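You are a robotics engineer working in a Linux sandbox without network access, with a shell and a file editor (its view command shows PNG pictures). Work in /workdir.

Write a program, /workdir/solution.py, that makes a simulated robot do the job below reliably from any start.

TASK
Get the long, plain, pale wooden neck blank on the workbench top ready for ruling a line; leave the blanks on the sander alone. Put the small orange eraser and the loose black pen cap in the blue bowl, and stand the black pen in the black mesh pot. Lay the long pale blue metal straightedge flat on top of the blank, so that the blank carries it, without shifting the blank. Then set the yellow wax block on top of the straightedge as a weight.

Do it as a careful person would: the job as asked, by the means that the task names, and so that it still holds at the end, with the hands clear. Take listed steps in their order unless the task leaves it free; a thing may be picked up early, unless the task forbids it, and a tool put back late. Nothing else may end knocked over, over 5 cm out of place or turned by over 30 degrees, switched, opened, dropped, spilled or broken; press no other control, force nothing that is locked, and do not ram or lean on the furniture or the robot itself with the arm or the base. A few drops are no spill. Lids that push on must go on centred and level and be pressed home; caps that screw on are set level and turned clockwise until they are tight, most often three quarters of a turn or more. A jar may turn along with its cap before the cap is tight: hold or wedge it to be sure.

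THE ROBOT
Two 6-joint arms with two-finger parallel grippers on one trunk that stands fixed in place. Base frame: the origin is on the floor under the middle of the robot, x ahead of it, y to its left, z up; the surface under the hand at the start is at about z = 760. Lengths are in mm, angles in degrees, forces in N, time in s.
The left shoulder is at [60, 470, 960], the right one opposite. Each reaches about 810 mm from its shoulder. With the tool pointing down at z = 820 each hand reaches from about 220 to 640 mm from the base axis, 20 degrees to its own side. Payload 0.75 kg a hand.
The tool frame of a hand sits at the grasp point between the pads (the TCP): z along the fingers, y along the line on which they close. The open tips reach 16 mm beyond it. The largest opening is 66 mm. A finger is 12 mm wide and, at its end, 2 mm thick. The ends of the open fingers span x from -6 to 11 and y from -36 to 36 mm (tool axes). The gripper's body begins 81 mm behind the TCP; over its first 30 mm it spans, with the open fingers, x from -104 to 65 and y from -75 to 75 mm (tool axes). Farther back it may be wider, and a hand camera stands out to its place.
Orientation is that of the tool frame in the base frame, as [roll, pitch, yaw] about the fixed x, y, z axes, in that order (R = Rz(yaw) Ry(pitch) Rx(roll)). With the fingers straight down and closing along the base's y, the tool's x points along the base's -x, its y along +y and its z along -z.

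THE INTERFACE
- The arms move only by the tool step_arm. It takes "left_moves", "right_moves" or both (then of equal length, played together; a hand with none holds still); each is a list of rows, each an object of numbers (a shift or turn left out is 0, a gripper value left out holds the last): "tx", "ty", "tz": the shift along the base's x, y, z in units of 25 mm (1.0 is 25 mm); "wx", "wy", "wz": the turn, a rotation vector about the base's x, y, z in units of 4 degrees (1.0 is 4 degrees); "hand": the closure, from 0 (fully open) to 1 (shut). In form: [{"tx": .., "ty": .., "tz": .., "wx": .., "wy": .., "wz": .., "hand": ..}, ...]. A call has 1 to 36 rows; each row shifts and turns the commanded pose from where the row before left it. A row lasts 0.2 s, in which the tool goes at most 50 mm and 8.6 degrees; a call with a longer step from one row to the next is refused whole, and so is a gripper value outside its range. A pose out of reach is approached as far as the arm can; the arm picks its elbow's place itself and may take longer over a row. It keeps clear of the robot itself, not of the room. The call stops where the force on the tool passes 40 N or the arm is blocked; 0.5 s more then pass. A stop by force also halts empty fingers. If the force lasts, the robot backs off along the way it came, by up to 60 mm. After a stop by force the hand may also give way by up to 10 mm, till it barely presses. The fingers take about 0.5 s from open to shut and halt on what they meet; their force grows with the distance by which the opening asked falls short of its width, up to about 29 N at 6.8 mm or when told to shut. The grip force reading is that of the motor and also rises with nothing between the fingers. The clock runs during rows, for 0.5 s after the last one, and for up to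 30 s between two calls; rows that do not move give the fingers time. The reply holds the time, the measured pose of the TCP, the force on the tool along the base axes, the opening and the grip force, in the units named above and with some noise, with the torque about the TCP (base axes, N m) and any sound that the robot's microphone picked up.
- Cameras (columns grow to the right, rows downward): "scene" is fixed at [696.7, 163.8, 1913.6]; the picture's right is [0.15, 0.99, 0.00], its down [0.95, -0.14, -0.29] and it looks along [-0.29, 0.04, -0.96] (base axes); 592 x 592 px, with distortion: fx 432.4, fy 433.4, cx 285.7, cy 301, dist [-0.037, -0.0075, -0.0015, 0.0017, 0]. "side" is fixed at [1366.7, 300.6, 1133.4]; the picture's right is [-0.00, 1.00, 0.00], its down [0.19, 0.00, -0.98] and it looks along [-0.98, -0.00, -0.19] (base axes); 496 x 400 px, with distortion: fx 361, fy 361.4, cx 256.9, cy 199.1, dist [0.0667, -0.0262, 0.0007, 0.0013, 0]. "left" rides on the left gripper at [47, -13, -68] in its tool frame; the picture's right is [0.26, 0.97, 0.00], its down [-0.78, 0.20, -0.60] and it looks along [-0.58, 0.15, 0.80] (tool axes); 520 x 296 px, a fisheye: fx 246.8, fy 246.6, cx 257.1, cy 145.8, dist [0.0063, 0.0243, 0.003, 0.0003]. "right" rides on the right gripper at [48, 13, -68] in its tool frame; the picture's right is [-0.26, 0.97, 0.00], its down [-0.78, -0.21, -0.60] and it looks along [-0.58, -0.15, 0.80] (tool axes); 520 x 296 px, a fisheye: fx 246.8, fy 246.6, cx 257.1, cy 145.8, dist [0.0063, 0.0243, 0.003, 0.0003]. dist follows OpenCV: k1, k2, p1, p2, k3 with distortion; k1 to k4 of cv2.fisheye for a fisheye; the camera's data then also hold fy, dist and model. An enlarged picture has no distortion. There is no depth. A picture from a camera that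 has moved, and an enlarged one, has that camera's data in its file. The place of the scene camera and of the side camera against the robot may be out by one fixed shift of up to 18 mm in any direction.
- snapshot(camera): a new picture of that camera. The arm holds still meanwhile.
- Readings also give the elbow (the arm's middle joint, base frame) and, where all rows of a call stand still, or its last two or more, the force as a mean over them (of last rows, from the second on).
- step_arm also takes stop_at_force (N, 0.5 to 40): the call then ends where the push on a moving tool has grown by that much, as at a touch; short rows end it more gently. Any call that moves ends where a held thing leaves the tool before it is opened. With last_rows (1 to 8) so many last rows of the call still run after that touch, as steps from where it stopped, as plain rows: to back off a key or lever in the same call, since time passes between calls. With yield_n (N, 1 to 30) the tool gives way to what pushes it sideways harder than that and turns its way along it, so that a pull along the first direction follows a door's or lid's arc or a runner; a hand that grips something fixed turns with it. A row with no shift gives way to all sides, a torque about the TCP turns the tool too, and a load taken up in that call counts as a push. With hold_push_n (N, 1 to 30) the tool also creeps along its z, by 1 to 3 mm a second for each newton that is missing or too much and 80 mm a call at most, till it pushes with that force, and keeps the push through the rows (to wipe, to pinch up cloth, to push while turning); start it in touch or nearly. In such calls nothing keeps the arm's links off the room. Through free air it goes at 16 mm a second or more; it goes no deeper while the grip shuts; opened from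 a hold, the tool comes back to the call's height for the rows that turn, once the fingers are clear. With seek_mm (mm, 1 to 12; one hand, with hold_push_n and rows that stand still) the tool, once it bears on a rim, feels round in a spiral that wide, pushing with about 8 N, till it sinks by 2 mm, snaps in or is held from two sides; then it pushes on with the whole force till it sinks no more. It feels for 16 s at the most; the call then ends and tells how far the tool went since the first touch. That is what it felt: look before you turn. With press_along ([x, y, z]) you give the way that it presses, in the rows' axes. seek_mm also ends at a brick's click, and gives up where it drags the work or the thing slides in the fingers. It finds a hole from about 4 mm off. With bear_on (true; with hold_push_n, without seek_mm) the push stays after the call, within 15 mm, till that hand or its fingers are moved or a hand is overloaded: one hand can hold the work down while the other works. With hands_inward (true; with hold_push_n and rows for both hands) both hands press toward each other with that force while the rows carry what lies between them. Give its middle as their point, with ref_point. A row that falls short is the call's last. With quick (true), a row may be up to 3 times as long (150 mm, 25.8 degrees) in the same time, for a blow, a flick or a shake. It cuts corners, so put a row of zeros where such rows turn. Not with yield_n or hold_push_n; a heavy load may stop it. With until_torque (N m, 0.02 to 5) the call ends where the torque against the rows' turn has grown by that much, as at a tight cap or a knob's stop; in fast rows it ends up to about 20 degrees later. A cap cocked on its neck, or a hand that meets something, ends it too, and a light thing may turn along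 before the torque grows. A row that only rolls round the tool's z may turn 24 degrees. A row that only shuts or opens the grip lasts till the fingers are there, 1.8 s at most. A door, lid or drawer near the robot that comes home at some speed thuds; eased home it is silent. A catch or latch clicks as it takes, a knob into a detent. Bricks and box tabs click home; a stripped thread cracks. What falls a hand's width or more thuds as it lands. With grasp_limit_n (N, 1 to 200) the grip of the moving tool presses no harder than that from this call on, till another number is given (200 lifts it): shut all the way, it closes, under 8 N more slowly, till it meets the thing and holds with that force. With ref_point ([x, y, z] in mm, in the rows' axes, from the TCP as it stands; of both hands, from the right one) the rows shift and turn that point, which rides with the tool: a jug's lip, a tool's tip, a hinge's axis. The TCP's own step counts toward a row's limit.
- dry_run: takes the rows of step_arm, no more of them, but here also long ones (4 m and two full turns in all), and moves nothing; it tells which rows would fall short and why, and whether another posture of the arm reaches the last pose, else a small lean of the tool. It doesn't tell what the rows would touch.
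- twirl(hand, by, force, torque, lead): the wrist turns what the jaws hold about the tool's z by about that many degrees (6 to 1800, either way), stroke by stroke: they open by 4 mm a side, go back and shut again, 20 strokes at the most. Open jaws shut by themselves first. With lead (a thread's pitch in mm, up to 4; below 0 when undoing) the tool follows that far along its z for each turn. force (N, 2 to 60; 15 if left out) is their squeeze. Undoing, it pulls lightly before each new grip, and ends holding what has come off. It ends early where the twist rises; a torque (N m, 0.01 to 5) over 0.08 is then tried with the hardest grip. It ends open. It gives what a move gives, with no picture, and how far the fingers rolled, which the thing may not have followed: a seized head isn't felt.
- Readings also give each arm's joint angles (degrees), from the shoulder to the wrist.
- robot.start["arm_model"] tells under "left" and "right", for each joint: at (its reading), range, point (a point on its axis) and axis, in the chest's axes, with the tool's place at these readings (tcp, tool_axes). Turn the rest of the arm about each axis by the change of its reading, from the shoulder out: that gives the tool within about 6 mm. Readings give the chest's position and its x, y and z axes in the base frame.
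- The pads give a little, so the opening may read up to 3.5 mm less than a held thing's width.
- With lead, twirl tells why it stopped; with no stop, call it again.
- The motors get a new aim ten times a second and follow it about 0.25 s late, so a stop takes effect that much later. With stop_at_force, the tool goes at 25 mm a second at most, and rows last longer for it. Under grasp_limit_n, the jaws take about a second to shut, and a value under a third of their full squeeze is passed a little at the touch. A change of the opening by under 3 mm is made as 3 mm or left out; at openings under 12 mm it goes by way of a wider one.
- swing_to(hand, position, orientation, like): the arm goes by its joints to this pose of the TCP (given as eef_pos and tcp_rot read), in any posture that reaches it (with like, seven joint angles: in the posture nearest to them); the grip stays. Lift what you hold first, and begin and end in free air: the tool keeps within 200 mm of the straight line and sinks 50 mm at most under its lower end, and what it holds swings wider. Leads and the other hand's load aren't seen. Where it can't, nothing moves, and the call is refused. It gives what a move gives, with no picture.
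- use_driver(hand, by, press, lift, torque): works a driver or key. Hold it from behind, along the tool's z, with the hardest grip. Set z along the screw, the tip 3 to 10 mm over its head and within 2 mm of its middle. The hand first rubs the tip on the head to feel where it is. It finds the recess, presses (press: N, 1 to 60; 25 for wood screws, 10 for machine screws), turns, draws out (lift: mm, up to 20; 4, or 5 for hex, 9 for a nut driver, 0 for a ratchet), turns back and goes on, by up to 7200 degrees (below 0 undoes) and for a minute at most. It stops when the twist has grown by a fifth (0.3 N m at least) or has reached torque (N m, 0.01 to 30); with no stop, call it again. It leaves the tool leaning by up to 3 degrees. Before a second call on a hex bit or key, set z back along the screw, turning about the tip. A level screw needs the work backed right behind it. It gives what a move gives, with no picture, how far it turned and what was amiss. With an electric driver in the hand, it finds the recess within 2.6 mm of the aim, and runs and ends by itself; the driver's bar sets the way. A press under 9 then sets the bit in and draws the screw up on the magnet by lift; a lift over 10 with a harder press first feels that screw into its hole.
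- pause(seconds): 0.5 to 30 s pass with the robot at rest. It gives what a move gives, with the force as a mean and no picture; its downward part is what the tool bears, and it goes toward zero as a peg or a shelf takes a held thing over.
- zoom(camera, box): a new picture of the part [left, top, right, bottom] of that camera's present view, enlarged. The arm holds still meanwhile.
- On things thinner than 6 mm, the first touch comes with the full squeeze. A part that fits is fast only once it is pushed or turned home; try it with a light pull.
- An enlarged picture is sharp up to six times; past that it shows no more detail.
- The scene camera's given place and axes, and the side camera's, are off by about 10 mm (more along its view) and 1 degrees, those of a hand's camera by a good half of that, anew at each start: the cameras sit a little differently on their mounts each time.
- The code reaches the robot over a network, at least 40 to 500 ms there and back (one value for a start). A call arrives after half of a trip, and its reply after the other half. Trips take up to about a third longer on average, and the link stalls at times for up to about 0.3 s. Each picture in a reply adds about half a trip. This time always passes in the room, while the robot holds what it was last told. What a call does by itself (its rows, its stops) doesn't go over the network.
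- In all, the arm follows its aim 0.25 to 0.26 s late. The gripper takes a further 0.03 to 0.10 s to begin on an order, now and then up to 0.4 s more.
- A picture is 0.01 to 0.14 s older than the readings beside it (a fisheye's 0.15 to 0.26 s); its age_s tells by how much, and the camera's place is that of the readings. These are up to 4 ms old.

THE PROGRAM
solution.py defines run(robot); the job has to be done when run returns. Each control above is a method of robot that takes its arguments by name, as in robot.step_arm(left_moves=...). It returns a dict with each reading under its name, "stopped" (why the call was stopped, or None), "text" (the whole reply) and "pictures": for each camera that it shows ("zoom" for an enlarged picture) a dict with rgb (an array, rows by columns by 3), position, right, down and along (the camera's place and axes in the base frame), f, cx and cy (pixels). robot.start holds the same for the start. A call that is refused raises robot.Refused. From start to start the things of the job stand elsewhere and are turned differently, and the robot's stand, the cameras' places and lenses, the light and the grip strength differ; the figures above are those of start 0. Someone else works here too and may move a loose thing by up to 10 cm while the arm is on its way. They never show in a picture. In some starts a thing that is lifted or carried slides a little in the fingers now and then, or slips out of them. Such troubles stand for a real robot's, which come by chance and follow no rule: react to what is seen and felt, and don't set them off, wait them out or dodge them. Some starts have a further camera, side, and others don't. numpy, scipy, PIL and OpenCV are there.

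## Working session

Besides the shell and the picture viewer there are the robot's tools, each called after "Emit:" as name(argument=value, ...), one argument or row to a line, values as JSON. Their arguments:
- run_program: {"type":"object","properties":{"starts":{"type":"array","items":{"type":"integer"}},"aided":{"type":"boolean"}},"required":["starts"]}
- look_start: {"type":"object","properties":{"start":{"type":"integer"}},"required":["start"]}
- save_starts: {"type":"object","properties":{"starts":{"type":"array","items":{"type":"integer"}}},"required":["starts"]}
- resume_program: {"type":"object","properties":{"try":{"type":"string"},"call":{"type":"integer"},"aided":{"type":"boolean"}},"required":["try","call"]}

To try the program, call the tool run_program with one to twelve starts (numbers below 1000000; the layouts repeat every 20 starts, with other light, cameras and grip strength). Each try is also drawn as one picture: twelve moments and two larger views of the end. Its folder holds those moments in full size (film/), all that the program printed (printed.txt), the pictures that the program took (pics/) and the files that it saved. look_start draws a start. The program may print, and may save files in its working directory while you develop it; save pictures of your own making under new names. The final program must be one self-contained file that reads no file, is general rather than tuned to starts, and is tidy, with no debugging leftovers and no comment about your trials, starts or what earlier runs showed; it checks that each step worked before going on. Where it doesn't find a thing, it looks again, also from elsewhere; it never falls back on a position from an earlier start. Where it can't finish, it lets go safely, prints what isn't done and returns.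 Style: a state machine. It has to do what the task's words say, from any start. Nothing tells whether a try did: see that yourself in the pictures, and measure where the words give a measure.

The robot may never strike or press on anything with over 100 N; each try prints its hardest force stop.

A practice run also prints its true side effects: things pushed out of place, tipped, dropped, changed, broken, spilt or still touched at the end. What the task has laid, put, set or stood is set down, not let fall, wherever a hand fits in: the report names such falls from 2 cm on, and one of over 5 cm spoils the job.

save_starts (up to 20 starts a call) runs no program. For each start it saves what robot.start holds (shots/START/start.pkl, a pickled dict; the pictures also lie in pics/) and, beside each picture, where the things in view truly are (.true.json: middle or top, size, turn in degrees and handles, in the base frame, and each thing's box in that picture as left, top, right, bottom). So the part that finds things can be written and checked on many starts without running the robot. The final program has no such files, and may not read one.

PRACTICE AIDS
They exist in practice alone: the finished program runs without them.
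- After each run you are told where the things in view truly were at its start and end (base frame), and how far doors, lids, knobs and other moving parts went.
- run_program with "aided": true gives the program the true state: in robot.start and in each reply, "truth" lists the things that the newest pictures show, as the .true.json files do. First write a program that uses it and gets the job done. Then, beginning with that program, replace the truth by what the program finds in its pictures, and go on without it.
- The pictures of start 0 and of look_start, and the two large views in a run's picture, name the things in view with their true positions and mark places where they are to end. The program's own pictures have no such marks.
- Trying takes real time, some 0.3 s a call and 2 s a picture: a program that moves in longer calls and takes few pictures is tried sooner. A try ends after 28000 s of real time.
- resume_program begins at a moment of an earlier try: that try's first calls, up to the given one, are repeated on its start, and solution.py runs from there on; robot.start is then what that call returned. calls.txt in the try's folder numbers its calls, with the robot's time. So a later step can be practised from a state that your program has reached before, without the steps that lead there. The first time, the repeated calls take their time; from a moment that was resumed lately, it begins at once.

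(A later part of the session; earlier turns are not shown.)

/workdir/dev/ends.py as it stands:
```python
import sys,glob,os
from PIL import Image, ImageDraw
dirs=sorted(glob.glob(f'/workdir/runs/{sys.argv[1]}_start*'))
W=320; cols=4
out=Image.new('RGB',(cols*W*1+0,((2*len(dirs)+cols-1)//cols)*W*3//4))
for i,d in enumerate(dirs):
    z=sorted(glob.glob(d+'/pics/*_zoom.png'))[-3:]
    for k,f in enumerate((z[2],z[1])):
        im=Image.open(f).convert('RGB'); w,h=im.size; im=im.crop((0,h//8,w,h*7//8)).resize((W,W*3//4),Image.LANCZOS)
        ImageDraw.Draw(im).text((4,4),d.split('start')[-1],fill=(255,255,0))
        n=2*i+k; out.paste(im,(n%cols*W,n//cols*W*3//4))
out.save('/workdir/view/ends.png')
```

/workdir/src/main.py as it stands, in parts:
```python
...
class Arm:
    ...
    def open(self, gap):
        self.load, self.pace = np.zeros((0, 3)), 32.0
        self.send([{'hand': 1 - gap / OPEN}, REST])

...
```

View /workdir/view/a.png

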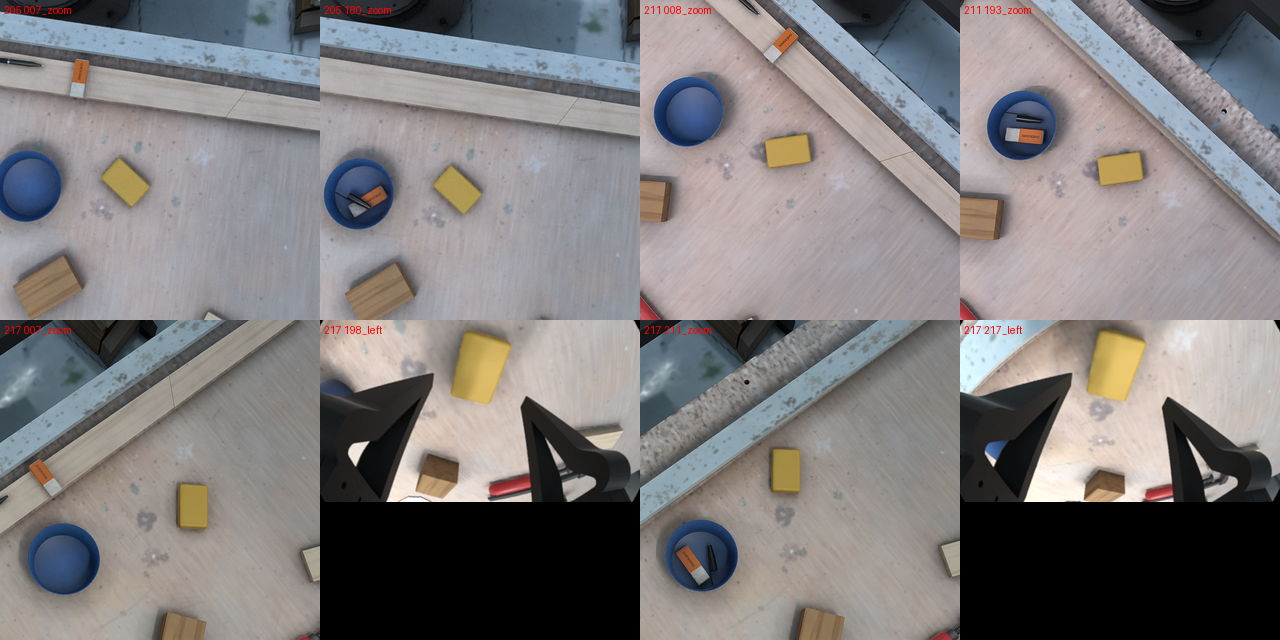

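Emit:
run_program(
  starts=[1003,5417,20988,77714,123452,250005,333340,480011,612346,734569,888882,999999],
)

```text
start 1003: the program ran to its end; ended at 404 s after 191 calls; force stops 0; side effects: none; picture: runs/018_start1003/film.png
truly, at the start (base frame, mm): eraser middle [398.0, 211.0, 788.0], turned 0.0 degrees; parts bowl middle [501.0, 267.0, 785.0], turned -93.0 degrees; pen cap middle [394.0, -42.0, 787.0], turned -87.0 degrees; ballpoint pen middle [388.0, 80.0, 786.0], turned 1.0 degrees; pen pot middle [544.0, 22.0, 809.0], turned 6.0 degrees; straightedge middle [328.0, 400.0, 771.0], turned -90.0 degrees; long neck blank middle [400.0, 330.0, 771.0], turned -90.0 degrees; wax block middle [509.0, 425.0, 771.0], turned 65.0 degrees; idler roller middle [266.0, -273.0, 995.0], slid to 0.0 (shut 0.0, open 6.0); belt tension lever middle [497.0, -213.0, 997.0], turned to 0.0 degrees (shut 0.0, open 60.0); sander cord middle [333.0, -149.0, 754.0]; shaped neck middle [491.0, -289.0, 1085.0], turned -4.0 degrees; motor pulley middle [496.0, -209.0, 853.0], turned to -0.0 degrees (shut 0.0, open 360.0); rough neck blank middle [491.0, -292.0, 1045.0], turned -4.0 degrees; tracking knob middle [281.0, -357.0, 995.0], turned to -0.0 degrees (shut -270.0, open 270.0); sander plug middle [300.0, -130.0, 685.0], turned -90.0 degrees
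truly, at the end (base frame, mm): eraser middle [501.0, 253.0, 770.0], turned -22.0 degrees; parts bowl middle [506.0, 266.0, 785.0], turned -95.0 degrees; pen cap middle [519.0, 274.0, 769.0], turned 63.0 degrees; ballpoint pen middle [548.0, 20.0, 834.0], turned -177.0 degrees; pen pot middle [544.0, 22.0, 809.0], turned 6.0 degrees; straightedge middle [403.0, 400.0, 793.0], turned -89.0 degrees; long neck blank middle [400.0, 330.0, 771.0], turned -90.0 degrees; wax block middle [405.0, 366.0, 815.0], turned -90.0 degrees; idler roller middle [266.0, -273.0, 995.0], slid to 0.0 (shut 0.0, open 6.0); tracking knob middle [281.0, -357.0, 995.0], turned to -0.0 degrees (shut -270.0, open 270.0); shaped neck middle [491.0, -289.0, 1085.0], turned -4.0 degrees; belt tension lever middle [497.0, -213.0, 997.0], turned to 0.0 degrees (shut 0.0, open 60.0); rough neck blank middle [491.0, -292.0, 1045.0], turned -4.0 degrees; sander cord middle [333.0, -149.0, 754.0]
truly, parts that move: idler roller slides from 0 (shut) to 6 (open) mm: 0 at the start, 0 to 0 on the way, 0 at the end; belt tension lever turns from 0 (shut) to 60 (open) degrees: 0 at the start, 0 to 0 on the way, 0 at the end; motor pulley turns from 0 (shut) to 360 (open) degrees: -0 at the start, -0 to -0 on the way, -0 at the end; tracking knob turns from -270 (shut) to 270 (open) degrees: -0 at the start, -0 to -0 on the way, -0 at the end; bar clamp pad slides from -20 (shut) to 19 (open) mm: 0 at the start, 0 to 0 on the way, 0 at the end; bar clamp screw turns from -1800 (shut) to 1710 (open) degrees: 0 at the start, 0 to 0 on the way, 0 at the end; bar clamp jaw slides from -29 (shut) to 133 (open) mm: 0 at the start, 0 to 0 on the way, 0 at the end; sander switch turns from 0 (shut) to 50 (open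) degrees: -0 at the start, -0 to -0 on the way, -0 at the end
All steps are done.

start 5417: the program ran to its end; ended at 440 s after 197 calls; force stops 0; side effects: none; picture: runs/018_start5417/film.png
truly, at the start (base frame, mm): eraser middle [398.0, 211.0, 788.0], turned 0.0 degrees; parts bowl middle [522.0, 155.0, 785.0], turned 6.0 degrees; pen cap middle [394.0, -42.0, 787.0], turned -87.0 degrees; ballpoint pen middle [388.0, 80.0, 786.0], turned 1.0 degrees; pen pot middle [533.0, -80.0, 809.0], turned 102.0 degrees; straightedge middle [328.0, 400.0, 771.0], turned -90.0 degrees; long neck blank middle [400.0, 330.0, 771.0], turned -90.0 degrees; wax block middle [572.0, 377.0, 771.0], turned 141.0 degrees; idler roller middle [266.0, -273.0, 995.0], slid to 0.0 (shut 0.0, open 6.0); belt tension lever middle [497.0, -213.0, 997.0], turned to 0.0 degrees (shut 0.0, open 60.0); sander cord middle [333.0, -149.0, 754.0]; shaped neck middle [491.0, -289.0, 1085.0], turned -4.0 degrees; motor pulley middle [496.0, -209.0, 853.0], turned to -0.0 degrees (shut 0.0, open 360.0); rough neck blank middle [491.0, -292.0, 1045.0], turned -4.0 degrees; sander switch middle [350.0, -291.0, 796.0], turned to -0.0 degrees (shut 0.0, open 50.0); sander plug middle [300.0, -130.0, 685.0], turned -90.0 degrees
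truly, at the end (base frame, mm): eraser middle [516.0, 140.0, 770.0], turned -1.0 degrees; parts bowl middle [520.0, 156.0, 785.0], turned 6.0 degrees; pen cap middle [535.0, 165.0, 769.0], turned -113.0 degrees; ballpoint pen middle [529.0, -84.0, 834.0], turned 172.0 degrees; pen pot middle [533.0, -80.0, 809.0], turned 102.0 degrees; straightedge middle [403.0, 402.0, 793.0], turned -90.0 degrees; long neck blank middle [400.0, 330.0, 771.0], turned -90.0 degrees; wax block middle [405.0, 362.0, 815.0], turned 90.0 degrees; idler roller middle [266.0, -273.0, 995.0], slid to 0.0 (shut 0.0, open 6.0); shaped neck middle [491.0, -289.0, 1085.0], turned -4.0 degrees; belt tension lever middle [497.0, -213.0, 997.0], turned to 0.0 degrees (shut 0.0, open 60.0); rough neck blank middle [491.0, -292.0, 1045.0], turned -4.0 degrees; sander cord middle [333.0, -149.0, 754.0]
truly, parts that move: idler roller slides from 0 (shut) to 6 (open) mm: 0 at the start, 0 to 0 on the way, 0 at the end; belt tension lever turns from 0 (shut) to 60 (open) degrees: 0 at the start, 0 to 0 on the way, 0 at the end; motor pulley turns from 0 (shut) to 360 (open) degrees: -0 at the start, -0 to -0 on the way, -0 at the end; sander switch turns from 0 (shut) to 50 (open) degrees: -0 at the start, -0 to -0 on the way, -0 at the end; bar clamp screw turns from -1800 (shut) to 1710 (open) degrees: 0 at the start, 0 to 0 on the way, 0 at the end; bar clamp pad slides from -20 (shut) to 19 (open) mm: 0 at the start, 0 to 0 on the way, 0 at the end; bar clamp jaw slides from -29 (shut) to 133 (open) mm: 0 at the start, 0 to 0 on the way, 0 at the end; sanding disc turns from 0 (shut) to 360 (open) degrees: -0 at the start, -0 to -0 on the way, -0 at the end
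All steps are done.

start 20988: the program ran to its end; ended at 445 s after 203 calls; force stops 0; side effects: none; picture: runs/018_start20988/film.png
truly, at the start (base frame, mm): eraser middle [398.0, 211.0, 788.0], turned 0.0 degrees; parts bowl middle [573.0, 149.0, 785.0], turned 149.0 degrees; pen cap middle [394.0, -42.0, 787.0], turned -87.0 degrees; ballpoint pen middle [388.0, 80.0, 786.0], turned 1.0 degrees; pen pot middle [493.0, -7.0, 809.0], turned -88.0 degrees; straightedge middle [328.0, 400.0, 771.0], turned -90.0 degrees; long neck blank middle [400.0, 330.0, 771.0], turned -90.0 degrees; wax block middle [510.0, 283.0, 771.0], turned 31.0 degrees; idler roller middle [267.0, -273.0, 995.0], slid to 0.0 (shut 0.0, open 6.0); belt tension lever middle [497.0, -213.0, 997.0], turned to 0.0 degrees (shut 0.0, open 60.0); sander cord middle [333.0, -149.0, 754.0]; shaped neck middle [491.0, -289.0, 1085.0], turned -4.0 degrees; motor pulley middle [496.0, -209.0, 853.0], turned to -0.0 degrees (shut 0.0, open 360.0); rough neck blank middle [491.0, -292.0, 1045.0], turned -4.0 degrees; tracking knob middle [281.0, -357.0, 995.0], turned to -0.0 degrees (shut -270.0, open 270.0); sander plug middle [300.0, -130.0, 685.0], turned -90.0 degrees
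truly, at the end (base frame, mm): eraser middle [575.0, 166.0, 770.0], turned -49.0 degrees; parts bowl middle [569.0, 153.0, 785.0], turned 146.0 degrees; pen cap middle [554.0, 139.0, 769.0], turned 72.0 degrees; ballpoint pen middle [494.0, -9.0, 834.0], turned 174.0 degrees; pen pot middle [493.0, -7.0, 809.0], turned -88.0 degrees; straightedge middle [399.0, 398.0, 793.0], turned -90.0 degrees; long neck blank middle [400.0, 330.0, 771.0], turned -90.0 degrees; wax block middle [397.0, 363.0, 815.0], turned -90.0 degrees; idler roller middle [267.0, -273.0, 995.0], slid to 0.0 (shut 0.0, open 6.0); tracking knob middle [281.0, -357.0, 995.0], turned to -0.0 degrees (shut -270.0, open 270.0); shaped neck middle [491.0, -289.0, 1085.0], turned -4.0 degrees; belt tension lever middle [497.0, -213.0, 997.0], turned to 0.0 degrees (shut 0.0, open 60.0); rough neck blank middle [491.0, -292.0, 1045.0], turned -4.0 degrees; sander cord middle [333.0, -149.0, 754.0]
truly, parts that move: idler roller slides from 0 (shut) to 6 (open) mm: 0 at the start, 0 to 0 on the way, 0 at the end; belt tension lever turns from 0 (shut) to 60 (open) degrees: 0 at the start, 0 to 0 on the way, 0 at the end; motor pulley turns from 0 (shut) to 360 (open) degrees: -0 at the start, -0 to -0 on the way, -0 at the end; tracking knob turns from -270 (shut) to 270 (open) degrees: -0 at the start, -0 to -0 on the way, -0 at the end; bar clamp pad slides from -20 (shut) to 19 (open) mm: 0 at the start, 0 to 0 on the way, 0 at the end; bar clamp screw turns from -1800 (shut) to 1710 (open) degrees: 0 at the start, 0 to 0 on the way, 0 at the end; bar clamp jaw slides from -29 (shut) to 133 (open) mm: 0 at the start, 0 to 0 on the way, 0 at the end; sander switch turns from 0 (shut) to 50 (open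) degrees: -0 at the start, -0 to -0 on the way, -0 at the end
All steps are done.

start 77714: the program ran to its end; ended at 393 s after 193 calls; force stops 0; side effects: none; picture: runs/018_start77714/film.png
truly, at the start (base frame, mm): eraser middle [398.0, 211.0, 788.0], turned 0.0 degrees; parts bowl middle [487.0, 160.0, 785.0], turned -90.0 degrees; pen cap middle [394.0, -42.0, 787.0], turned -87.0 degrees; ballpoint pen middle [388.0, 80.0, 786.0], turned 1.0 degrees; pen pot middle [571.0, 31.0, 809.0], turned -146.0 degrees; straightedge middle [328.0, 400.0, 771.0], turned -90.0 degrees; long neck blank middle [400.0, 330.0, 771.0], turned -90.0 degrees; wax block middle [532.0, 280.0, 771.0], turned -9.0 degrees; tracking knob middle [281.0, -357.0, 995.0], turned to -0.0 degrees (shut -270.0, open 270.0); shaped neck middle [491.0, -289.0, 1085.0], turned -4.0 degrees; rough neck blank middle [491.0, -292.0, 1045.0], turned -4.0 degrees; idler roller middle [267.0, -273.0, 995.0], slid to 0.0 (shut 0.0, open 6.0); disc table middle [632.0, -430.0, 976.0], turned to 0.0 degrees (shut 0.0, open 45.0); belt tension lever middle [497.0, -213.0, 997.0], turned to 0.0 degrees (shut 0.0, open 60.0); sanding disc middle [640.0, -307.0, 995.0], turned to -0.0 degrees (shut 0.0, open 360.0); sander switch middle [350.0, -291.0, 796.0], turned to -0.0 degrees (shut 0.0, open 50.0)
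truly, at the end (base frame, mm): eraser middle [487.0, 143.0, 770.0], turned -4.0 degrees; parts bowl middle [489.0, 158.0, 785.0], turned -91.0 degrees; pen cap middle [502.0, 167.0, 769.0], turned -116.0 degrees; ballpoint pen middle [565.0, 33.0, 834.0], turned 136.0 degrees; pen pot middle [571.0, 31.0, 809.0], turned -146.0 degrees; straightedge middle [402.0, 400.0, 793.0], turned -90.0 degrees; long neck blank middle [400.0, 330.0, 771.0], turned -90.0 degrees; wax block middle [403.0, 371.0, 815.0], turned -89.0 degrees; tracking knob middle [281.0, -357.0, 995.0], turned to -0.0 degrees (shut -270.0, open 270.0); shaped neck middle [491.0, -289.0, 1085.0], turned -4.0 degrees; rough neck blank middle [491.0, -292.0, 1045.0], turned -4.0 degrees; idler roller middle [267.0, -273.0, 995.0], slid to 0.0 (shut 0.0, open 6.0); disc table middle [632.0, -430.0, 976.0], turned to 0.0 degrees (shut 0.0, open 45.0); belt tension lever middle [497.0, -213.0, 997.0], turned to 0.0 degrees (shut 0.0, open 60.0); sanding disc middle [640.0, -307.0, 995.0], turned to -0.0 degrees (shut 0.0, open 360.0); sander switch middle [350.0, -291.0, 796.0], turned to -0.0 degrees (shut 0.0, open 50.0)
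truly, parts that move: tracking knob turns from -270 (shut) to 270 (open) degrees: -0 at the start, -0 to -0 on the way, -0 at the end; idler roller slides from 0 (shut) to 6 (open) mm: 0 at the start, 0 to 0 on the way, 0 at the end; disc table turns from 0 (shut) to 45 (open) degrees: 0 at the start, 0 to 0 on the way, 0 at the end; belt tension lever turns from 0 (shut) to 60 (open) degrees: 0 at the start, 0 to 0 on the way, 0 at the end; sanding disc turns from 0 (shut) to 360 (open) degrees: -0 at the start, -0 to -0 on the way, -0 at the end; sander switch turns from 0 (shut) to 50 (open) degrees: -0 at the start, -0 to -0 on the way, -0 at the end; motor pulley turns from 0 (shut) to 360 (open) degrees: -0 at the start, -0 to -0 on the way, -0 at the end
All steps are done.

start 123452: the program ran to its end; ended at 515 s after 218 calls; force stops 0; side effects: none; picture: runs/018_start123452/film.png
truly, at the start (base frame, mm): eraser middle [398.0, 211.0, 788.0], turned 0.0 degrees; parts bowl middle [578.0, 169.0, 785.0], turned -73.0 degrees; pen cap middle [394.0, -42.0, 787.0], turned -87.0 degrees; ballpoint pen middle [388.0, 80.0, 786.0], turned 1.0 degrees; pen pot middle [506.0, -91.0, 809.0], turned -17.0 degrees; straightedge middle [328.0, 400.0, 771.0], turned -90.0 degrees; long neck blank middle [400.0, 330.0, 771.0], turned -90.0 degrees; wax block middle [546.0, 425.0, 771.0], turned -162.0 degrees; idler roller middle [266.0, -273.0, 995.0], slid to 0.0 (shut 0.0, open 6.0); belt tension lever middle [497.0, -213.0, 997.0], turned to 0.0 degrees (shut 0.0, open 60.0); sander cord middle [333.0, -149.0, 754.0]; shaped neck middle [491.0, -289.0, 1085.0], turned -4.0 degrees; motor pulley middle [496.0, -209.0, 853.0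], turned to -0.0 degrees (shut 0.0, open 360.0); rough neck blank middle [491.0, -292.0, 1045.0], turned -4.0 degrees; sander switch middle [350.0, -291.0, 796.0], turned to -0.0 degrees (shut 0.0, open 50.0); sander plug middle [300.0, -130.0, 685.0], turned -90.0 degrees
truly, at the end (base frame, mm): eraser middle [581.0, 153.0, 770.0], turned 3.0 degrees; parts bowl middle [581.0, 169.0, 785.0], turned -74.0 degrees; pen cap middle [599.0, 159.0, 781.0], turned -52.0 degrees; ballpoint pen middle [527.0, -83.0, 832.0], turned 172.0 degrees; pen pot middle [506.0, -91.0, 809.0], turned -17.0 degrees; straightedge middle [402.0, 399.0, 793.0], turned -90.0 degrees; long neck blank middle [400.0, 330.0, 771.0], turned -90.0 degrees; wax block middle [404.0, 363.0, 815.0], turned 91.0 degrees; idler roller middle [266.0, -273.0, 995.0], slid to 0.0 (shut 0.0, open 6.0); shaped neck middle [491.0, -289.0, 1085.0], turned -4.0 degrees; belt tension lever middle [497.0, -213.0, 997.0], turned to 0.0 degrees (shut 0.0, open 60.0); rough neck blank middle [491.0, -292.0, 1045.0], turned -4.0 degrees; sander cord middle [333.0, -149.0, 754.0]
truly, parts that move: idler roller slides from 0 (shut) to 6 (open) mm: 0 at the start, 0 to 0 on the way, 0 at the end; belt tension lever turns from 0 (shut) to 60 (open) degrees: 0 at the start, 0 to 0 on the way, 0 at the end; motor pulley turns from 0 (shut) to 360 (open) degrees: -0 at the start, -0 to -0 on the way, -0 at the end; sander switch turns from 0 (shut) to 50 (open) degrees: -0 at the start, -0 to -0 on the way, -0 at the end; bar clamp pad slides from -20 (shut) to 19 (open) mm: 0 at the start, 0 to 0 on the way, 0 at the end; bar clamp screw turns from -1800 (shut) to 1710 (open) degrees: 0 at the start, 0 to 0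 on the way, 0 at the end; bar clamp jaw slides from -29 (shut) to 133 (open) mm: 0 at the start, 0 to 0 on the way, 0 at the end; sanding disc turns from 0 (shut) to 360 (open) degrees: -0 at the start, -0 to -0 on the way, -0 at the end
GRASP: the fingers shut to 0 mm, which is not the width of the pen cap
All steps are done.

start 250005: the program ran to its end; ended at 441 s after 207 calls; force stops 0; side effects: none; picture: runs/018_start250005/film.png
truly, at the start (base frame, mm): eraser middle [398.0, 211.0, 788.0], turned 0.0 degrees; parts bowl middle [582.0, 160.0, 785.0], turned -143.0 degrees; pen cap middle [394.0, -42.0, 787.0], turned -87.0 degrees; ballpoint pen middle [388.0, 80.0, 786.0], turned 1.0 degrees; pen pot middle [535.0, -26.0, 809.0], turned -127.0 degrees; straightedge middle [328.0, 400.0, 771.0], turned -90.0 degrees; long neck blank middle [400.0, 330.0, 771.0], turned -90.0 degrees; wax block middle [552.0, 311.0, 771.0], turned -124.0 degrees; tracking knob middle [281.0, -357.0, 995.0], turned to -0.0 degrees (shut -270.0, open 270.0); shaped neck middle [491.0, -289.0, 1085.0], turned -4.0 degrees; rough neck blank middle [491.0, -292.0, 1045.0], turned -4.0 degrees; idler roller middle [267.0, -273.0, 995.0], slid to 0.0 (shut 0.0, open 6.0); disc table middle [632.0, -430.0, 976.0], turned to 0.0 degrees (shut 0.0, open 45.0); belt tension lever middle [497.0, -213.0, 997.0], turned to 0.0 degrees (shut 0.0, open 60.0); sanding disc middle [640.0, -307.0, 995.0], turned to -0.0 degrees (shut 0.0, open 360.0); sander switch middle [350.0, -291.0, 796.0], turned to -0.0 degrees (shut 0.0, open 50.0)
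truly, at the end (base frame, mm): eraser middle [595.0, 167.0, 770.0], turned -47.0 degrees; parts bowl middle [587.0, 154.0, 785.0], turned -139.0 degrees; pen cap middle [601.0, 139.0, 781.0], turned 171.0 degrees; ballpoint pen middle [541.0, -32.0, 834.0], turned 177.0 degrees; pen pot middle [535.0, -26.0, 809.0], turned -127.0 degrees; straightedge middle [401.0, 400.0, 793.0], turned -90.0 degrees; long neck blank middle [400.0, 330.0, 771.0], turned -90.0 degrees; wax block middle [401.0, 362.0, 815.0], turned 90.0 degrees; tracking knob middle [281.0, -357.0, 995.0], turned to -0.0 degrees (shut -270.0, open 270.0); shaped neck middle [491.0, -289.0, 1085.0], turned -4.0 degrees; rough neck blank middle [491.0, -292.0, 1045.0], turned -4.0 degrees; idler roller middle [267.0, -273.0, 995.0], slid to 0.0 (shut 0.0, open 6.0); disc table middle [632.0, -430.0, 976.0], turned to 0.0 degrees (shut 0.0, open 45.0); belt tension lever middle [497.0, -213.0, 997.0], turned to 0.0 degrees (shut 0.0, open 60.0); sanding disc middle [640.0, -307.0, 995.0], turned to -0.0 degrees (shut 0.0, open 360.0); sander switch middle [350.0, -291.0, 796.0], turned to -0.0 degrees (shut 0.0, open 50.0)
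truly, parts that move: tracking knob turns from -270 (shut) to 270 (open) degrees: -0 at the start, -0 to -0 on the way, -0 at the end; idler roller slides from 0 (shut) to 6 (open) mm: 0 at the start, 0 to 0 on the way, 0 at the end; disc table turns from 0 (shut) to 45 (open) degrees: 0 at the start, 0 to 0 on the way, 0 at the end; belt tension lever turns from 0 (shut) to 60 (open) degrees: 0 at the start, 0 to 0 on the way, 0 at the end; sanding disc turns from 0 (shut) to 360 (open) degrees: -0 at the start, -0 to -0 on the way, -0 at the end; sander switch turns from 0 (shut) to 50 (open) degrees: -0 at the start, -0 to -0 on the way, -0 at the end; motor pulley turns from 0 (shut) to 360 (open) degrees: -0 at the start, -0 to -0 on the way, -0 at the end
All steps are done.

start 333340: the program ran to its end; ended at 485 s after 203 calls; force stops 0; side effects: none; picture: runs/018_start333340/film.png
truly, at the start (base frame, mm): eraser middle [398.0, 211.0, 788.0], turned 0.0 degrees; parts bowl middle [583.0, 211.0, 785.0], turned -76.0 degrees; pen cap middle [394.0, -42.0, 787.0], turned -87.0 degrees; ballpoint pen middle [388.0, 80.0, 786.0], turned 1.0 degrees; pen pot middle [536.0, -94.0, 809.0], turned 142.0 degrees; straightedge middle [328.0, 400.0, 771.0], turned -90.0 degrees; long neck blank middle [400.0, 330.0, 771.0], turned -90.0 degrees; wax block middle [612.0, 339.0, 771.0], turned -106.0 degrees; idler roller middle [266.0, -273.0, 995.0], slid to 0.0 (shut 0.0, open 6.0); belt tension lever middle [497.0, -213.0, 997.0], turned to 0.0 degrees (shut 0.0, open 60.0); sander cord middle [333.0, -149.0, 754.0]; shaped neck middle [491.0, -289.0, 1085.0], turned -4.0 degrees; motor pulley middle [496.0, -209.0, 853.0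], turned to -0.0 degrees (shut 0.0, open 360.0); rough neck blank middle [491.0, -292.0, 1045.0], turned -4.0 degrees; sander plug middle [300.0, -130.0, 685.0], turned -90.0 degrees; sander switch middle [350.0, -291.0, 796.0], turned to -0.0 degrees (shut 0.0, open 50.0)
truly, at the end (base frame, mm): eraser middle [595.0, 220.0, 770.0], turned -32.0 degrees; parts bowl middle [586.0, 210.0, 785.0], turned -74.0 degrees; pen cap middle [586.0, 193.0, 769.0], turned -95.0 degrees; ballpoint pen middle [517.0, -78.0, 832.0], turned 143.0 degrees; pen pot middle [536.0, -94.0, 809.0], turned 142.0 degrees; straightedge middle [402.0, 401.0, 793.0], turned -90.0 degrees; long neck blank middle [400.0, 330.0, 771.0], turned -90.0 degrees; wax block middle [405.0, 362.0, 815.0], turned 90.0 degrees; idler roller middle [266.0, -273.0, 995.0], slid to 0.0 (shut 0.0, open 6.0); shaped neck middle [491.0, -289.0, 1085.0], turned -4.0 degrees; belt tension lever middle [497.0, -213.0, 997.0], turned to 0.0 degrees (shut 0.0, open 60.0); rough neck blank middle [491.0, -292.0, 1045.0], turned -4.0 degrees
truly, parts that move: idler roller slides from 0 (shut) to 6 (open) mm: 0 at the start, 0 to 0 on the way, 0 at the end; belt tension lever turns from 0 (shut) to 60 (open) degrees: 0 at the start, 0 to 0 on the way, 0 at the end; motor pulley turns from 0 (shut) to 360 (open) degrees: -0 at the start, -0 to -0 on the way, -0 at the end; sander switch turns from 0 (shut) to 50 (open) degrees: -0 at the start, -0 to -0 on the way, -0 at the end; bar clamp pad slides from -20 (shut) to 19 (open) mm: 0 at the start, 0 to 0 on the way, 0 at the end; bar clamp screw turns from -1800 (shut) to 1710 (open) degrees: 0 at the start, 0 to 0 on the way, 0 at the end; bar clamp jaw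 slides from -29 (shut) to 133 (open) mm: 0 at the start, 0 to 0 on the way, 0 at the end; sanding disc turns from 0 (shut) to 360 (open) degrees: -0 at the start, -0 to -0 on the way, -0 at the end
All steps are done.

start 480011: the program ran to its end; ended at 469 s after 199 calls; force stops 0; side effects: none; picture: runs/018_start480011/film.png
truly, at the start (base frame, mm): eraser middle [398.0, 211.0, 788.0], turned 0.0 degrees; parts bowl middle [577.0, 182.0, 785.0], turned -179.0 degrees; pen cap middle [394.0, -42.0, 787.0], turned -87.0 degrees; ballpoint pen middle [388.0, 80.0, 786.0], turned 1.0 degrees; pen pot middle [511.0, -96.0, 809.0], turned -160.0 degrees; straightedge middle [328.0, 400.0, 771.0], turned -90.0 degrees; long neck blank middle [400.0, 330.0, 771.0], turned -90.0 degrees; wax block middle [513.0, 337.0, 771.0], turned 141.0 degrees; tracking knob middle [281.0, -357.0, 995.0], turned to -0.0 degrees (shut -270.0, open 270.0); shaped neck middle [491.0, -289.0, 1085.0], turned -4.0 degrees; rough neck blank middle [491.0, -292.0, 1045.0], turned -4.0 degrees; idler roller middle [267.0, -273.0, 995.0], slid to 0.0 (shut 0.0, open 6.0); disc table middle [632.0, -430.0, 976.0], turned to 0.0 degrees (shut 0.0, open 45.0); belt tension lever middle [497.0, -213.0, 997.0], turned to 0.0 degrees (shut 0.0, open 60.0); sanding disc middle [640.0, -307.0, 995.0], turned to -0.0 degrees (shut 0.0, open 360.0); sander switch middle [350.0, -291.0, 796.0], turned to -0.0 degrees (shut 0.0, open 50.0)
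truly, at the end (base frame, mm): eraser middle [582.0, 194.0, 770.0], turned -49.0 degrees; parts bowl middle [575.0, 181.0, 785.0], turned -177.0 degrees; pen cap middle [568.0, 169.0, 769.0], turned -142.0 degrees; ballpoint pen middle [506.0, -77.0, 830.0], turned 134.0 degrees; pen pot middle [511.0, -96.0, 809.0], turned -160.0 degrees; straightedge middle [402.0, 399.0, 793.0], turned -90.0 degrees; long neck blank middle [400.0, 330.0, 771.0], turned -90.0 degrees; wax block middle [405.0, 366.0, 815.0], turned 90.0 degrees; tracking knob middle [281.0, -357.0, 995.0], turned to -0.0 degrees (shut -270.0, open 270.0); shaped neck middle [491.0, -289.0, 1085.0], turned -4.0 degrees; rough neck blank middle [491.0, -292.0, 1045.0], turned -4.0 degrees; idler roller middle [267.0, -273.0, 995.0], slid to 0.0 (shut 0.0, open 6.0); disc table middle [632.0, -430.0, 976.0], turned to 0.0 degrees (shut 0.0, open 45.0); belt tension lever middle [497.0, -213.0, 997.0], turned to 0.0 degrees (shut 0.0, open 60.0); sanding disc middle [640.0, -307.0, 995.0], turned to -0.0 degrees (shut 0.0, open 360.0); sander switch middle [350.0, -291.0, 796.0], turned to -0.0 degrees (shut 0.0, open 50.0)
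truly, parts that move: tracking knob turns from -270 (shut) to 270 (open) degrees: -0 at the start, -0 to -0 on the way, -0 at the end; idler roller slides from 0 (shut) to 6 (open) mm: 0 at the start, 0 to 0 on the way, 0 at the end; disc table turns from 0 (shut) to 45 (open) degrees: 0 at the start, 0 to 0 on the way, 0 at the end; belt tension lever turns from 0 (shut) to 60 (open) degrees: 0 at the start, 0 to 0 on the way, 0 at the end; sanding disc turns from 0 (shut) to 360 (open) degrees: -0 at the start, -0 to -0 on the way, -0 at the end; sander switch turns from 0 (shut) to 50 (open) degrees: -0 at the start, -0 to -0 on the way, -0 at the end; motor pulley turns from 0 (shut) to 360 (open) degrees: -0 at the start, -0 to -0 on the way, -0 at the end
All steps are done.

start 612346: the program ran to its end; ended at 470 s after 209 calls; force stops 0; side effects: none; picture: runs/018_start612346/film.png
truly, at the start (base frame, mm): eraser middle [398.0, 211.0, 788.0], turned 0.0 degrees; parts bowl middle [527.0, 193.0, 785.0], turned 67.0 degrees; pen cap middle [394.0, -42.0, 787.0], turned -87.0 degrees; ballpoint pen middle [388.0, 80.0, 786.0], turned 1.0 degrees; pen pot middle [558.0, -44.0, 809.0], turned 175.0 degrees; straightedge middle [328.0, 400.0, 771.0], turned -90.0 degrees; long neck blank middle [400.0, 330.0, 771.0], turned -90.0 degrees; wax block middle [538.0, 374.0, 771.0], turned -118.0 degrees; tracking knob middle [281.0, -357.0, 995.0], turned to -0.0 degrees (shut -270.0, open 270.0); shaped neck middle [491.0, -289.0, 1085.0], turned -4.0 degrees; rough neck blank middle [491.0, -292.0, 1045.0], turned -4.0 degrees; idler roller middle [267.0, -273.0, 995.0], slid to 0.0 (shut 0.0, open 6.0); disc table middle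 [632.0, -430.0, 976.0], turned to 0.0 degrees (shut 0.0, open 45.0); belt tension lever middle [497.0, -213.0, 997.0], turned to 0.0 degrees (shut 0.0, open 60.0); sanding disc middle [640.0, -307.0, 995.0], turned to -0.0 degrees (shut 0.0, open 360.0); sander switch middle [350.0, -291.0, 796.0], turned to -0.0 degrees (shut 0.0, open 50.0)
truly, at the end (base frame, mm): eraser middle [543.0, 194.0, 770.0], turned -42.0 degrees; parts bowl middle [533.0, 189.0, 785.0], turned 69.0 degrees; pen cap middle [531.0, 170.0, 769.0], turned -115.0 degrees; ballpoint pen middle [567.0, -24.0, 831.0], turned -178.0 degrees; pen pot middle [558.0, -44.0, 809.0], turned 175.0 degrees; straightedge middle [401.0, 401.0, 793.0], turned -90.0 degrees; long neck blank middle [400.0, 330.0, 771.0], turned -90.0 degrees; wax block middle [400.0, 365.0, 815.0], turned 90.0 degrees; tracking knob middle [281.0, -357.0, 995.0], turned to -0.0 degrees (shut -270.0, open 270.0); shaped neck middle [491.0, -289.0, 1085.0], turned -4.0 degrees; rough neck blank middle [491.0, -292.0, 1045.0], turned -4.0 degrees; idler roller middle [267.0, -273.0, 995.0], slid to 0.0 (shut 0.0, open 6.0); disc table middle [632.0, -430.0, 976.0], turned to 0.0 degrees (shut 0.0, open 45.0); belt tension lever middle [497.0, -213.0, 997.0], turned to 0.0 degrees (shut 0.0, open 60.0); sanding disc middle [640.0, -307.0, 995.0], turned to -0.0 degrees (shut 0.0, open 360.0); sander switch middle [350.0, -291.0, 796.0], turned to -0.0 degrees (shut 0.0, open 50.0)
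truly, parts that move: tracking knob turns from -270 (shut) to 270 (open) degrees: -0 at the start, -0 to -0 on the way, -0 at the end; idler roller slides from 0 (shut) to 6 (open) mm: 0 at the start, 0 to 0 on the way, 0 at the end; disc table turns from 0 (shut) to 45 (open) degrees: 0 at the start, 0 to 0 on the way, 0 at the end; belt tension lever turns from 0 (shut) to 60 (open) degrees: 0 at the start, 0 to 0 on the way, 0 at the end; sanding disc turns from 0 (shut) to 360 (open) degrees: -0 at the start, -0 to -0 on the way, -0 at the end; sander switch turns from 0 (shut) to 50 (open) degrees: -0 at the start, -0 to -0 on the way, -0 at the end; motor pulley turns from 0 (shut) to 360 (open) degrees: -0 at the start, -0 to -0 on the way, -0 at the end
All steps are done.

start 734569: the program ran to its end; ended at 447 s after 205 calls; force stops 0; side effects: none; picture: runs/018_start734569/film.png
truly, at the start (base frame, mm): eraser middle [398.0, 211.0, 788.0], turned 0.0 degrees; parts bowl middle [576.0, 92.0, 785.0], turned -51.0 degrees; pen cap middle [394.0, -42.0, 787.0], turned -87.0 degrees; ballpoint pen middle [388.0, 80.0, 786.0], turned 1.0 degrees; pen pot middle [531.0, -56.0, 809.0], turned -153.0 degrees; straightedge middle [328.0, 400.0, 771.0], turned -90.0 degrees; long neck blank middle [400.0, 330.0, 771.0], turned -90.0 degrees; wax block middle [556.0, 287.0, 771.0], turned -20.0 degrees; idler roller middle [266.0, -273.0, 995.0], slid to 0.0 (shut 0.0, open 6.0); belt tension lever middle [497.0, -213.0, 997.0], turned to 0.0 degrees (shut 0.0, open 60.0); sander cord middle [333.0, -149.0, 754.0]; shaped neck middle [491.0, -289.0, 1085.0], turned -4.0 degrees; motor pulley middle [496.0, -209.0, 853.0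], turned to -0.0 degrees (shut 0.0, open 360.0); rough neck blank middle [491.0, -292.0, 1045.0], turned -4.0 degrees; sander plug middle [300.0, -130.0, 685.0], turned -90.0 degrees; sander switch middle [350.0, -291.0, 796.0], turned to -0.0 degrees (shut 0.0, open 50.0)
truly, at the end (base frame, mm): eraser middle [580.0, 102.0, 770.0], turned 141.0 degrees; parts bowl middle [571.0, 94.0, 785.0], turned -51.0 degrees; pen cap middle [556.0, 86.0, 770.0], turned 52.0 degrees; ballpoint pen middle [533.0, -59.0, 834.0], turned 175.0 degrees; pen pot middle [531.0, -56.0, 809.0], turned -153.0 degrees; straightedge middle [400.0, 399.0, 793.0], turned -90.0 degrees; long neck blank middle [400.0, 330.0, 771.0], turned -90.0 degrees; wax block middle [399.0, 362.0, 815.0], turned -90.0 degrees; idler roller middle [266.0, -273.0, 995.0], slid to 0.0 (shut 0.0, open 6.0); shaped neck middle [491.0, -289.0, 1085.0], turned -4.0 degrees; belt tension lever middle [497.0, -213.0, 997.0], turned to 0.0 degrees (shut 0.0, open 60.0); rough neck blank middle [491.0, -292.0, 1045.0], turned -4.0 degrees
truly, parts that move: idler roller slides from 0 (shut) to 6 (open) mm: 0 at the start, 0 to 0 on the way, 0 at the end; belt tension lever turns from 0 (shut) to 60 (open) degrees: 0 at the start, 0 to 0 on the way, 0 at the end; motor pulley turns from 0 (shut) to 360 (open) degrees: -0 at the start, -0 to -0 on the way, -0 at the end; sander switch turns from 0 (shut) to 50 (open) degrees: -0 at the start, -0 to -0 on the way, -0 at the end; bar clamp pad slides from -20 (shut) to 19 (open) mm: 0 at the start, 0 to 0 on the way, 0 at the end; bar clamp screw turns from -1800 (shut) to 1710 (open) degrees: 0 at the start, 0 to 0 on the way, 0 at the end; bar clamp jaw slides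 from -29 (shut) to 133 (open) mm: 0 at the start, 0 to 0 on the way, 0 at the end; sanding disc turns from 0 (shut) to 360 (open) degrees: -0 at the start, -0 to -0 on the way, -0 at the end
All steps are done.

start 888882: the program ran to its end; ended at 403 s after 198 calls; force stops 0; side effects: none; picture: runs/018_start888882/film.png
truly, at the start (base frame, mm): eraser middle [348.0, 261.0, 788.0], turned 0.0 degrees; parts bowl middle [518.0, 227.0, 785.0], turned 69.0 degrees; pen cap middle [344.0, 8.0, 787.0], turned -87.0 degrees; ballpoint pen middle [338.0, 130.0, 786.0], turned 1.0 degrees; pen pot middle [523.0, 66.0, 809.0], turned 162.0 degrees; straightedge middle [278.0, 450.0, 771.0], turned -90.0 degrees; long neck blank middle [350.0, 380.0, 771.0], turned -90.0 degrees; wax block middle [471.0, 359.0, 771.0], turned -46.0 degrees; disc table middle [582.0, -380.0, 976.0], turned to 0.0 degrees (shut 0.0, open 45.0); rough neck blank middle [441.0, -242.0, 1045.0], turned -4.0 degrees; tracking knob middle [231.0, -307.0, 995.0], turned to -0.0 degrees (shut -270.0, open 270.0); shaped neck middle [441.0, -239.0, 1085.0], turned -4.0 degrees; sanding disc middle [590.0, -257.0, 995.0], turned to -0.0 degrees (shut 0.0, open 360.0); idler roller middle [217.0, -223.0, 995.0], slid to 0.0 (shut 0.0, open 6.0); belt tension lever middle [447.0, -163.0, 997.0], turned to 0.0 degrees (shut 0.0, open 60.0); table lock knob middle [666.0, -354.0, 905.0], turned to -0.0 degrees (shut 0.0, open 90.0)
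truly, at the end (base frame, mm): eraser middle [515.0, 210.0, 770.0], turned -25.0 degrees; parts bowl middle [520.0, 223.0, 785.0], turned 69.0 degrees; pen cap middle [537.0, 232.0, 771.0], turned -102.0 degrees; ballpoint pen middle [499.0, 69.0, 831.0], turned 160.0 degrees; pen pot middle [523.0, 66.0, 809.0], turned 162.0 degrees; straightedge middle [354.0, 450.0, 793.0], turned -90.0 degrees; long neck blank middle [350.0, 380.0, 771.0], turned -90.0 degrees; wax block middle [358.0, 416.0, 815.0], turned -90.0 degrees; disc table middle [582.0, -380.0, 976.0], turned to 0.0 degrees (shut 0.0, open 45.0); rough neck blank middle [441.0, -242.0, 1045.0], turned -4.0 degrees; tracking knob middle [231.0, -307.0, 995.0], turned to -0.0 degrees (shut -270.0, open 270.0); shaped neck middle [441.0, -239.0, 1085.0], turned -4.0 degrees; sanding disc middle [590.0, -257.0, 995.0], turned to -0.0 degrees (shut 0.0, open 360.0); idler roller middle [217.0, -223.0, 995.0], slid to 0.0 (shut 0.0, open 6.0); belt tension lever middle [447.0, -163.0, 997.0], turned to 0.0 degrees (shut 0.0, open 60.0); table lock knob middle [666.0, -354.0, 905.0], turned to -0.0 degrees (shut 0.0, open 90.0)
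truly, parts that move: disc table turns from 0 (shut) to 45 (open) degrees: 0 at the start, 0 to 0 on the way, 0 at the end; tracking knob turns from -270 (shut) to 270 (open) degrees: -0 at the start, -0 to -0 on the way, -0 at the end; sanding disc turns from 0 (shut) to 360 (open) degrees: -0 at the start, -0 to -0 on the way, -0 at the end; idler roller slides from 0 (shut) to 6 (open) mm: 0 at the start, 0 to 0 on the way, 0 at the end; belt tension lever turns from 0 (shut) to 60 (open) degrees: 0 at the start, 0 to 0 on the way, 0 at the end; table lock knob turns from 0 (shut) to 90 (open) degrees: -0 at the start, -0 to -0 on the way, -0 at the end; motor pulley turns from 0 (shut) to 360 (open) degrees: -0 at the start, -0 to -0 on the way, -0 at the end; sander switch turns from 0 (shut) to 50 (open) degrees: -0 at the start, -0 to -0 on the way, -0 at the end
All steps are done.

start 999999: the program ran to its end; ended at 412 s after 199 calls; force stops 0; side effects: none; picture: runs/018_start999999/film.png
truly, at the start (base frame, mm): eraser middle [398.0, 211.0, 788.0], turned 0.0 degrees; parts bowl middle [524.0, 160.0, 785.0], turned -23.0 degrees; pen cap middle [394.0, -42.0, 787.0], turned -87.0 degrees; ballpoint pen middle [388.0, 80.0, 786.0], turned 1.0 degrees; pen pot middle [544.0, -70.0, 809.0], turned -158.0 degrees; straightedge middle [328.0, 400.0, 771.0], turned -90.0 degrees; long neck blank middle [400.0, 330.0, 771.0], turned -90.0 degrees; wax block middle [567.0, 408.0, 771.0], turned -80.0 degrees; tracking knob middle [281.0, -357.0, 995.0], turned to -0.0 degrees (shut -270.0, open 270.0); shaped neck middle [491.0, -289.0, 1085.0], turned -4.0 degrees; rough neck blank middle [491.0, -292.0, 1045.0], turned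 -4.0 degrees; idler roller middle [267.0, -273.0, 995.0], slid to 0.0 (shut 0.0, open 6.0); disc table middle [632.0, -430.0, 976.0], turned to 0.0 degrees (shut 0.0, open 45.0); belt tension lever middle [497.0, -213.0, 997.0], turned to 0.0 degrees (shut 0.0, open 60.0); sanding disc middle [640.0, -307.0, 995.0], turned to -0.0 degrees (shut 0.0, open 360.0); sander switch middle [350.0, -291.0, 796.0], turned to -0.0 degrees (shut 0.0, open 50.0)
truly, at the end (base frame, mm): eraser middle [538.0, 164.0, 770.0], turned -63.0 degrees; parts bowl middle [525.0, 155.0, 785.0], turned -22.0 degrees; pen cap middle [524.0, 139.0, 770.0], turned -121.0 degrees; ballpoint pen middle [534.0, -49.0, 832.0], turned 174.0 degrees; pen pot middle [544.0, -70.0, 809.0], turned -158.0 degrees; straightedge middle [403.0, 398.0, 793.0], turned -90.0 degrees; long neck blank middle [400.0, 330.0, 771.0], turned -90.0 degrees; wax block middle [409.0, 363.0, 815.0], turned -91.0 degrees; tracking knob middle [281.0, -357.0, 995.0], turned to -0.0 degrees (shut -270.0, open 270.0); shaped neck middle [491.0, -289.0, 1085.0], turned -4.0 degrees; rough neck blank middle [491.0, -292.0, 1045.0], turned -4.0 degrees; idler roller middle [267.0, -273.0, 995.0], slid to 0.0 (shut 0.0, open 6.0); disc table middle [632.0, -430.0, 976.0], turned to 0.0 degrees (shut 0.0, open 45.0); belt tension lever middle [497.0, -213.0, 997.0], turned to 0.0 degrees (shut 0.0, open 60.0); sanding disc middle [640.0, -307.0, 995.0], turned to -0.0 degrees (shut 0.0, open 360.0); sander switch middle [350.0, -291.0, 796.0], turned to -0.0 degrees (shut 0.0, open 50.0)
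truly, parts that move: tracking knob turns from -270 (shut) to 270 (open) degrees: -0 at the start, -0 to -0 on the way, -0 at the end; idler roller slides from 0 (shut) to 6 (open) mm: 0 at the start, 0 to 0 on the way, 0 at the end; disc table turns from 0 (shut) to 45 (open) degrees: 0 at the start, 0 to 0 on the way, 0 at the end; belt tension lever turns from 0 (shut) to 60 (open) degrees: 0 at the start, 0 to 0 on the way, 0 at the end; sanding disc turns from 0 (shut) to 360 (open) degrees: -0 at the start, -0 to -0 on the way, -0 at the end; sander switch turns from 0 (shut) to 50 (open) degrees: -0 at the start, -0 to -0 on the way, -0 at the end; motor pulley turns from 0 (shut) to 360 (open) degrees: -0 at the start, -0 to -0 on the way, -0 at the end; bar clamp screw turns from -1800 (shut) to 1710 (open) degrees: 0 at the start, 0 to 0 on the way, 0 at the end
All steps are done.
```

```bash
cd /workdir; python dev/ends.py 018; ls runs/018_start123452/pics | grep png | tr '\n' ' '; python - <<'EOF'
from PIL import Image, ImageDraw
import glob,os
d='runs/018_start123452/pics/'
fs=sorted(f for f in os.listdir(d) if f.endswith('png'))
z=[f for f in fs if 'zoom' in f]
k=fs.index(z[3]); look=[f for f in fs[:k] if 'left' in f][-1]; after=[f for f in fs[k:] if 'left' in f][0]
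W=320; out=Image.new('RGB',(4*W,W))
for n,f in enumerate((z[2],look,z[5],after)):
    im=Image.open(d+f).convert('RGB'); im.thumbnail((W,W),Image.LANCZOS); ImageDraw.Draw(im).text((4,4),f,fill=(255,0,0)); out.paste(im,(n*W,0))
out.save('view/a.png')
EOF
cmp solution.py src/main.py && cmp solution.py runs/018_start1003/solution.py && echo same; grep -nE "open\(|pickle|truth|dbg|import os" solution.py; grep -n "#" solution.py | grep -v -- "----" | cut -c1-130 | wc -l
```

```text
000_left.png 000_right.png 000_scene.png 000_side.png 005_scene.png 006_scene.png 007_zoom.png 008_zoom.png 009_zoom.png 020_left.png 024_left.png 028_left.png 032_left.png 036_left.png 042_left.png 059_left.png 075_left.png 078_left.png 083_left.png 100_scene.png 101_zoom.png 102_zoom.png 103_zoom.png 108_left.png 129_left.png 142_left.png 145_left.png 151_left.png 168_scene.png 169_zoom.png 184_left.png 190_left.png 191_scene.png 203_left.png 213_left.png 214_scene.png 218_left.png 231_left.png 232_scene.png 245_left.png 248_scene.png 249_zoom.png 250_zoom.png 251_zoom.png same
1236:    def open(self, gap):
1656:        self.arm.open(self.grasp.handling.opening)
1710:        self.arm.open(self.step.handling.letting_go)
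1714:        self.arm.open(OPEN)
1734:        arm.open(max(arm.gap, self.grasp.handling.opening if self.grasp else 0))
1743:        self.arm.open(OPEN)
44
```

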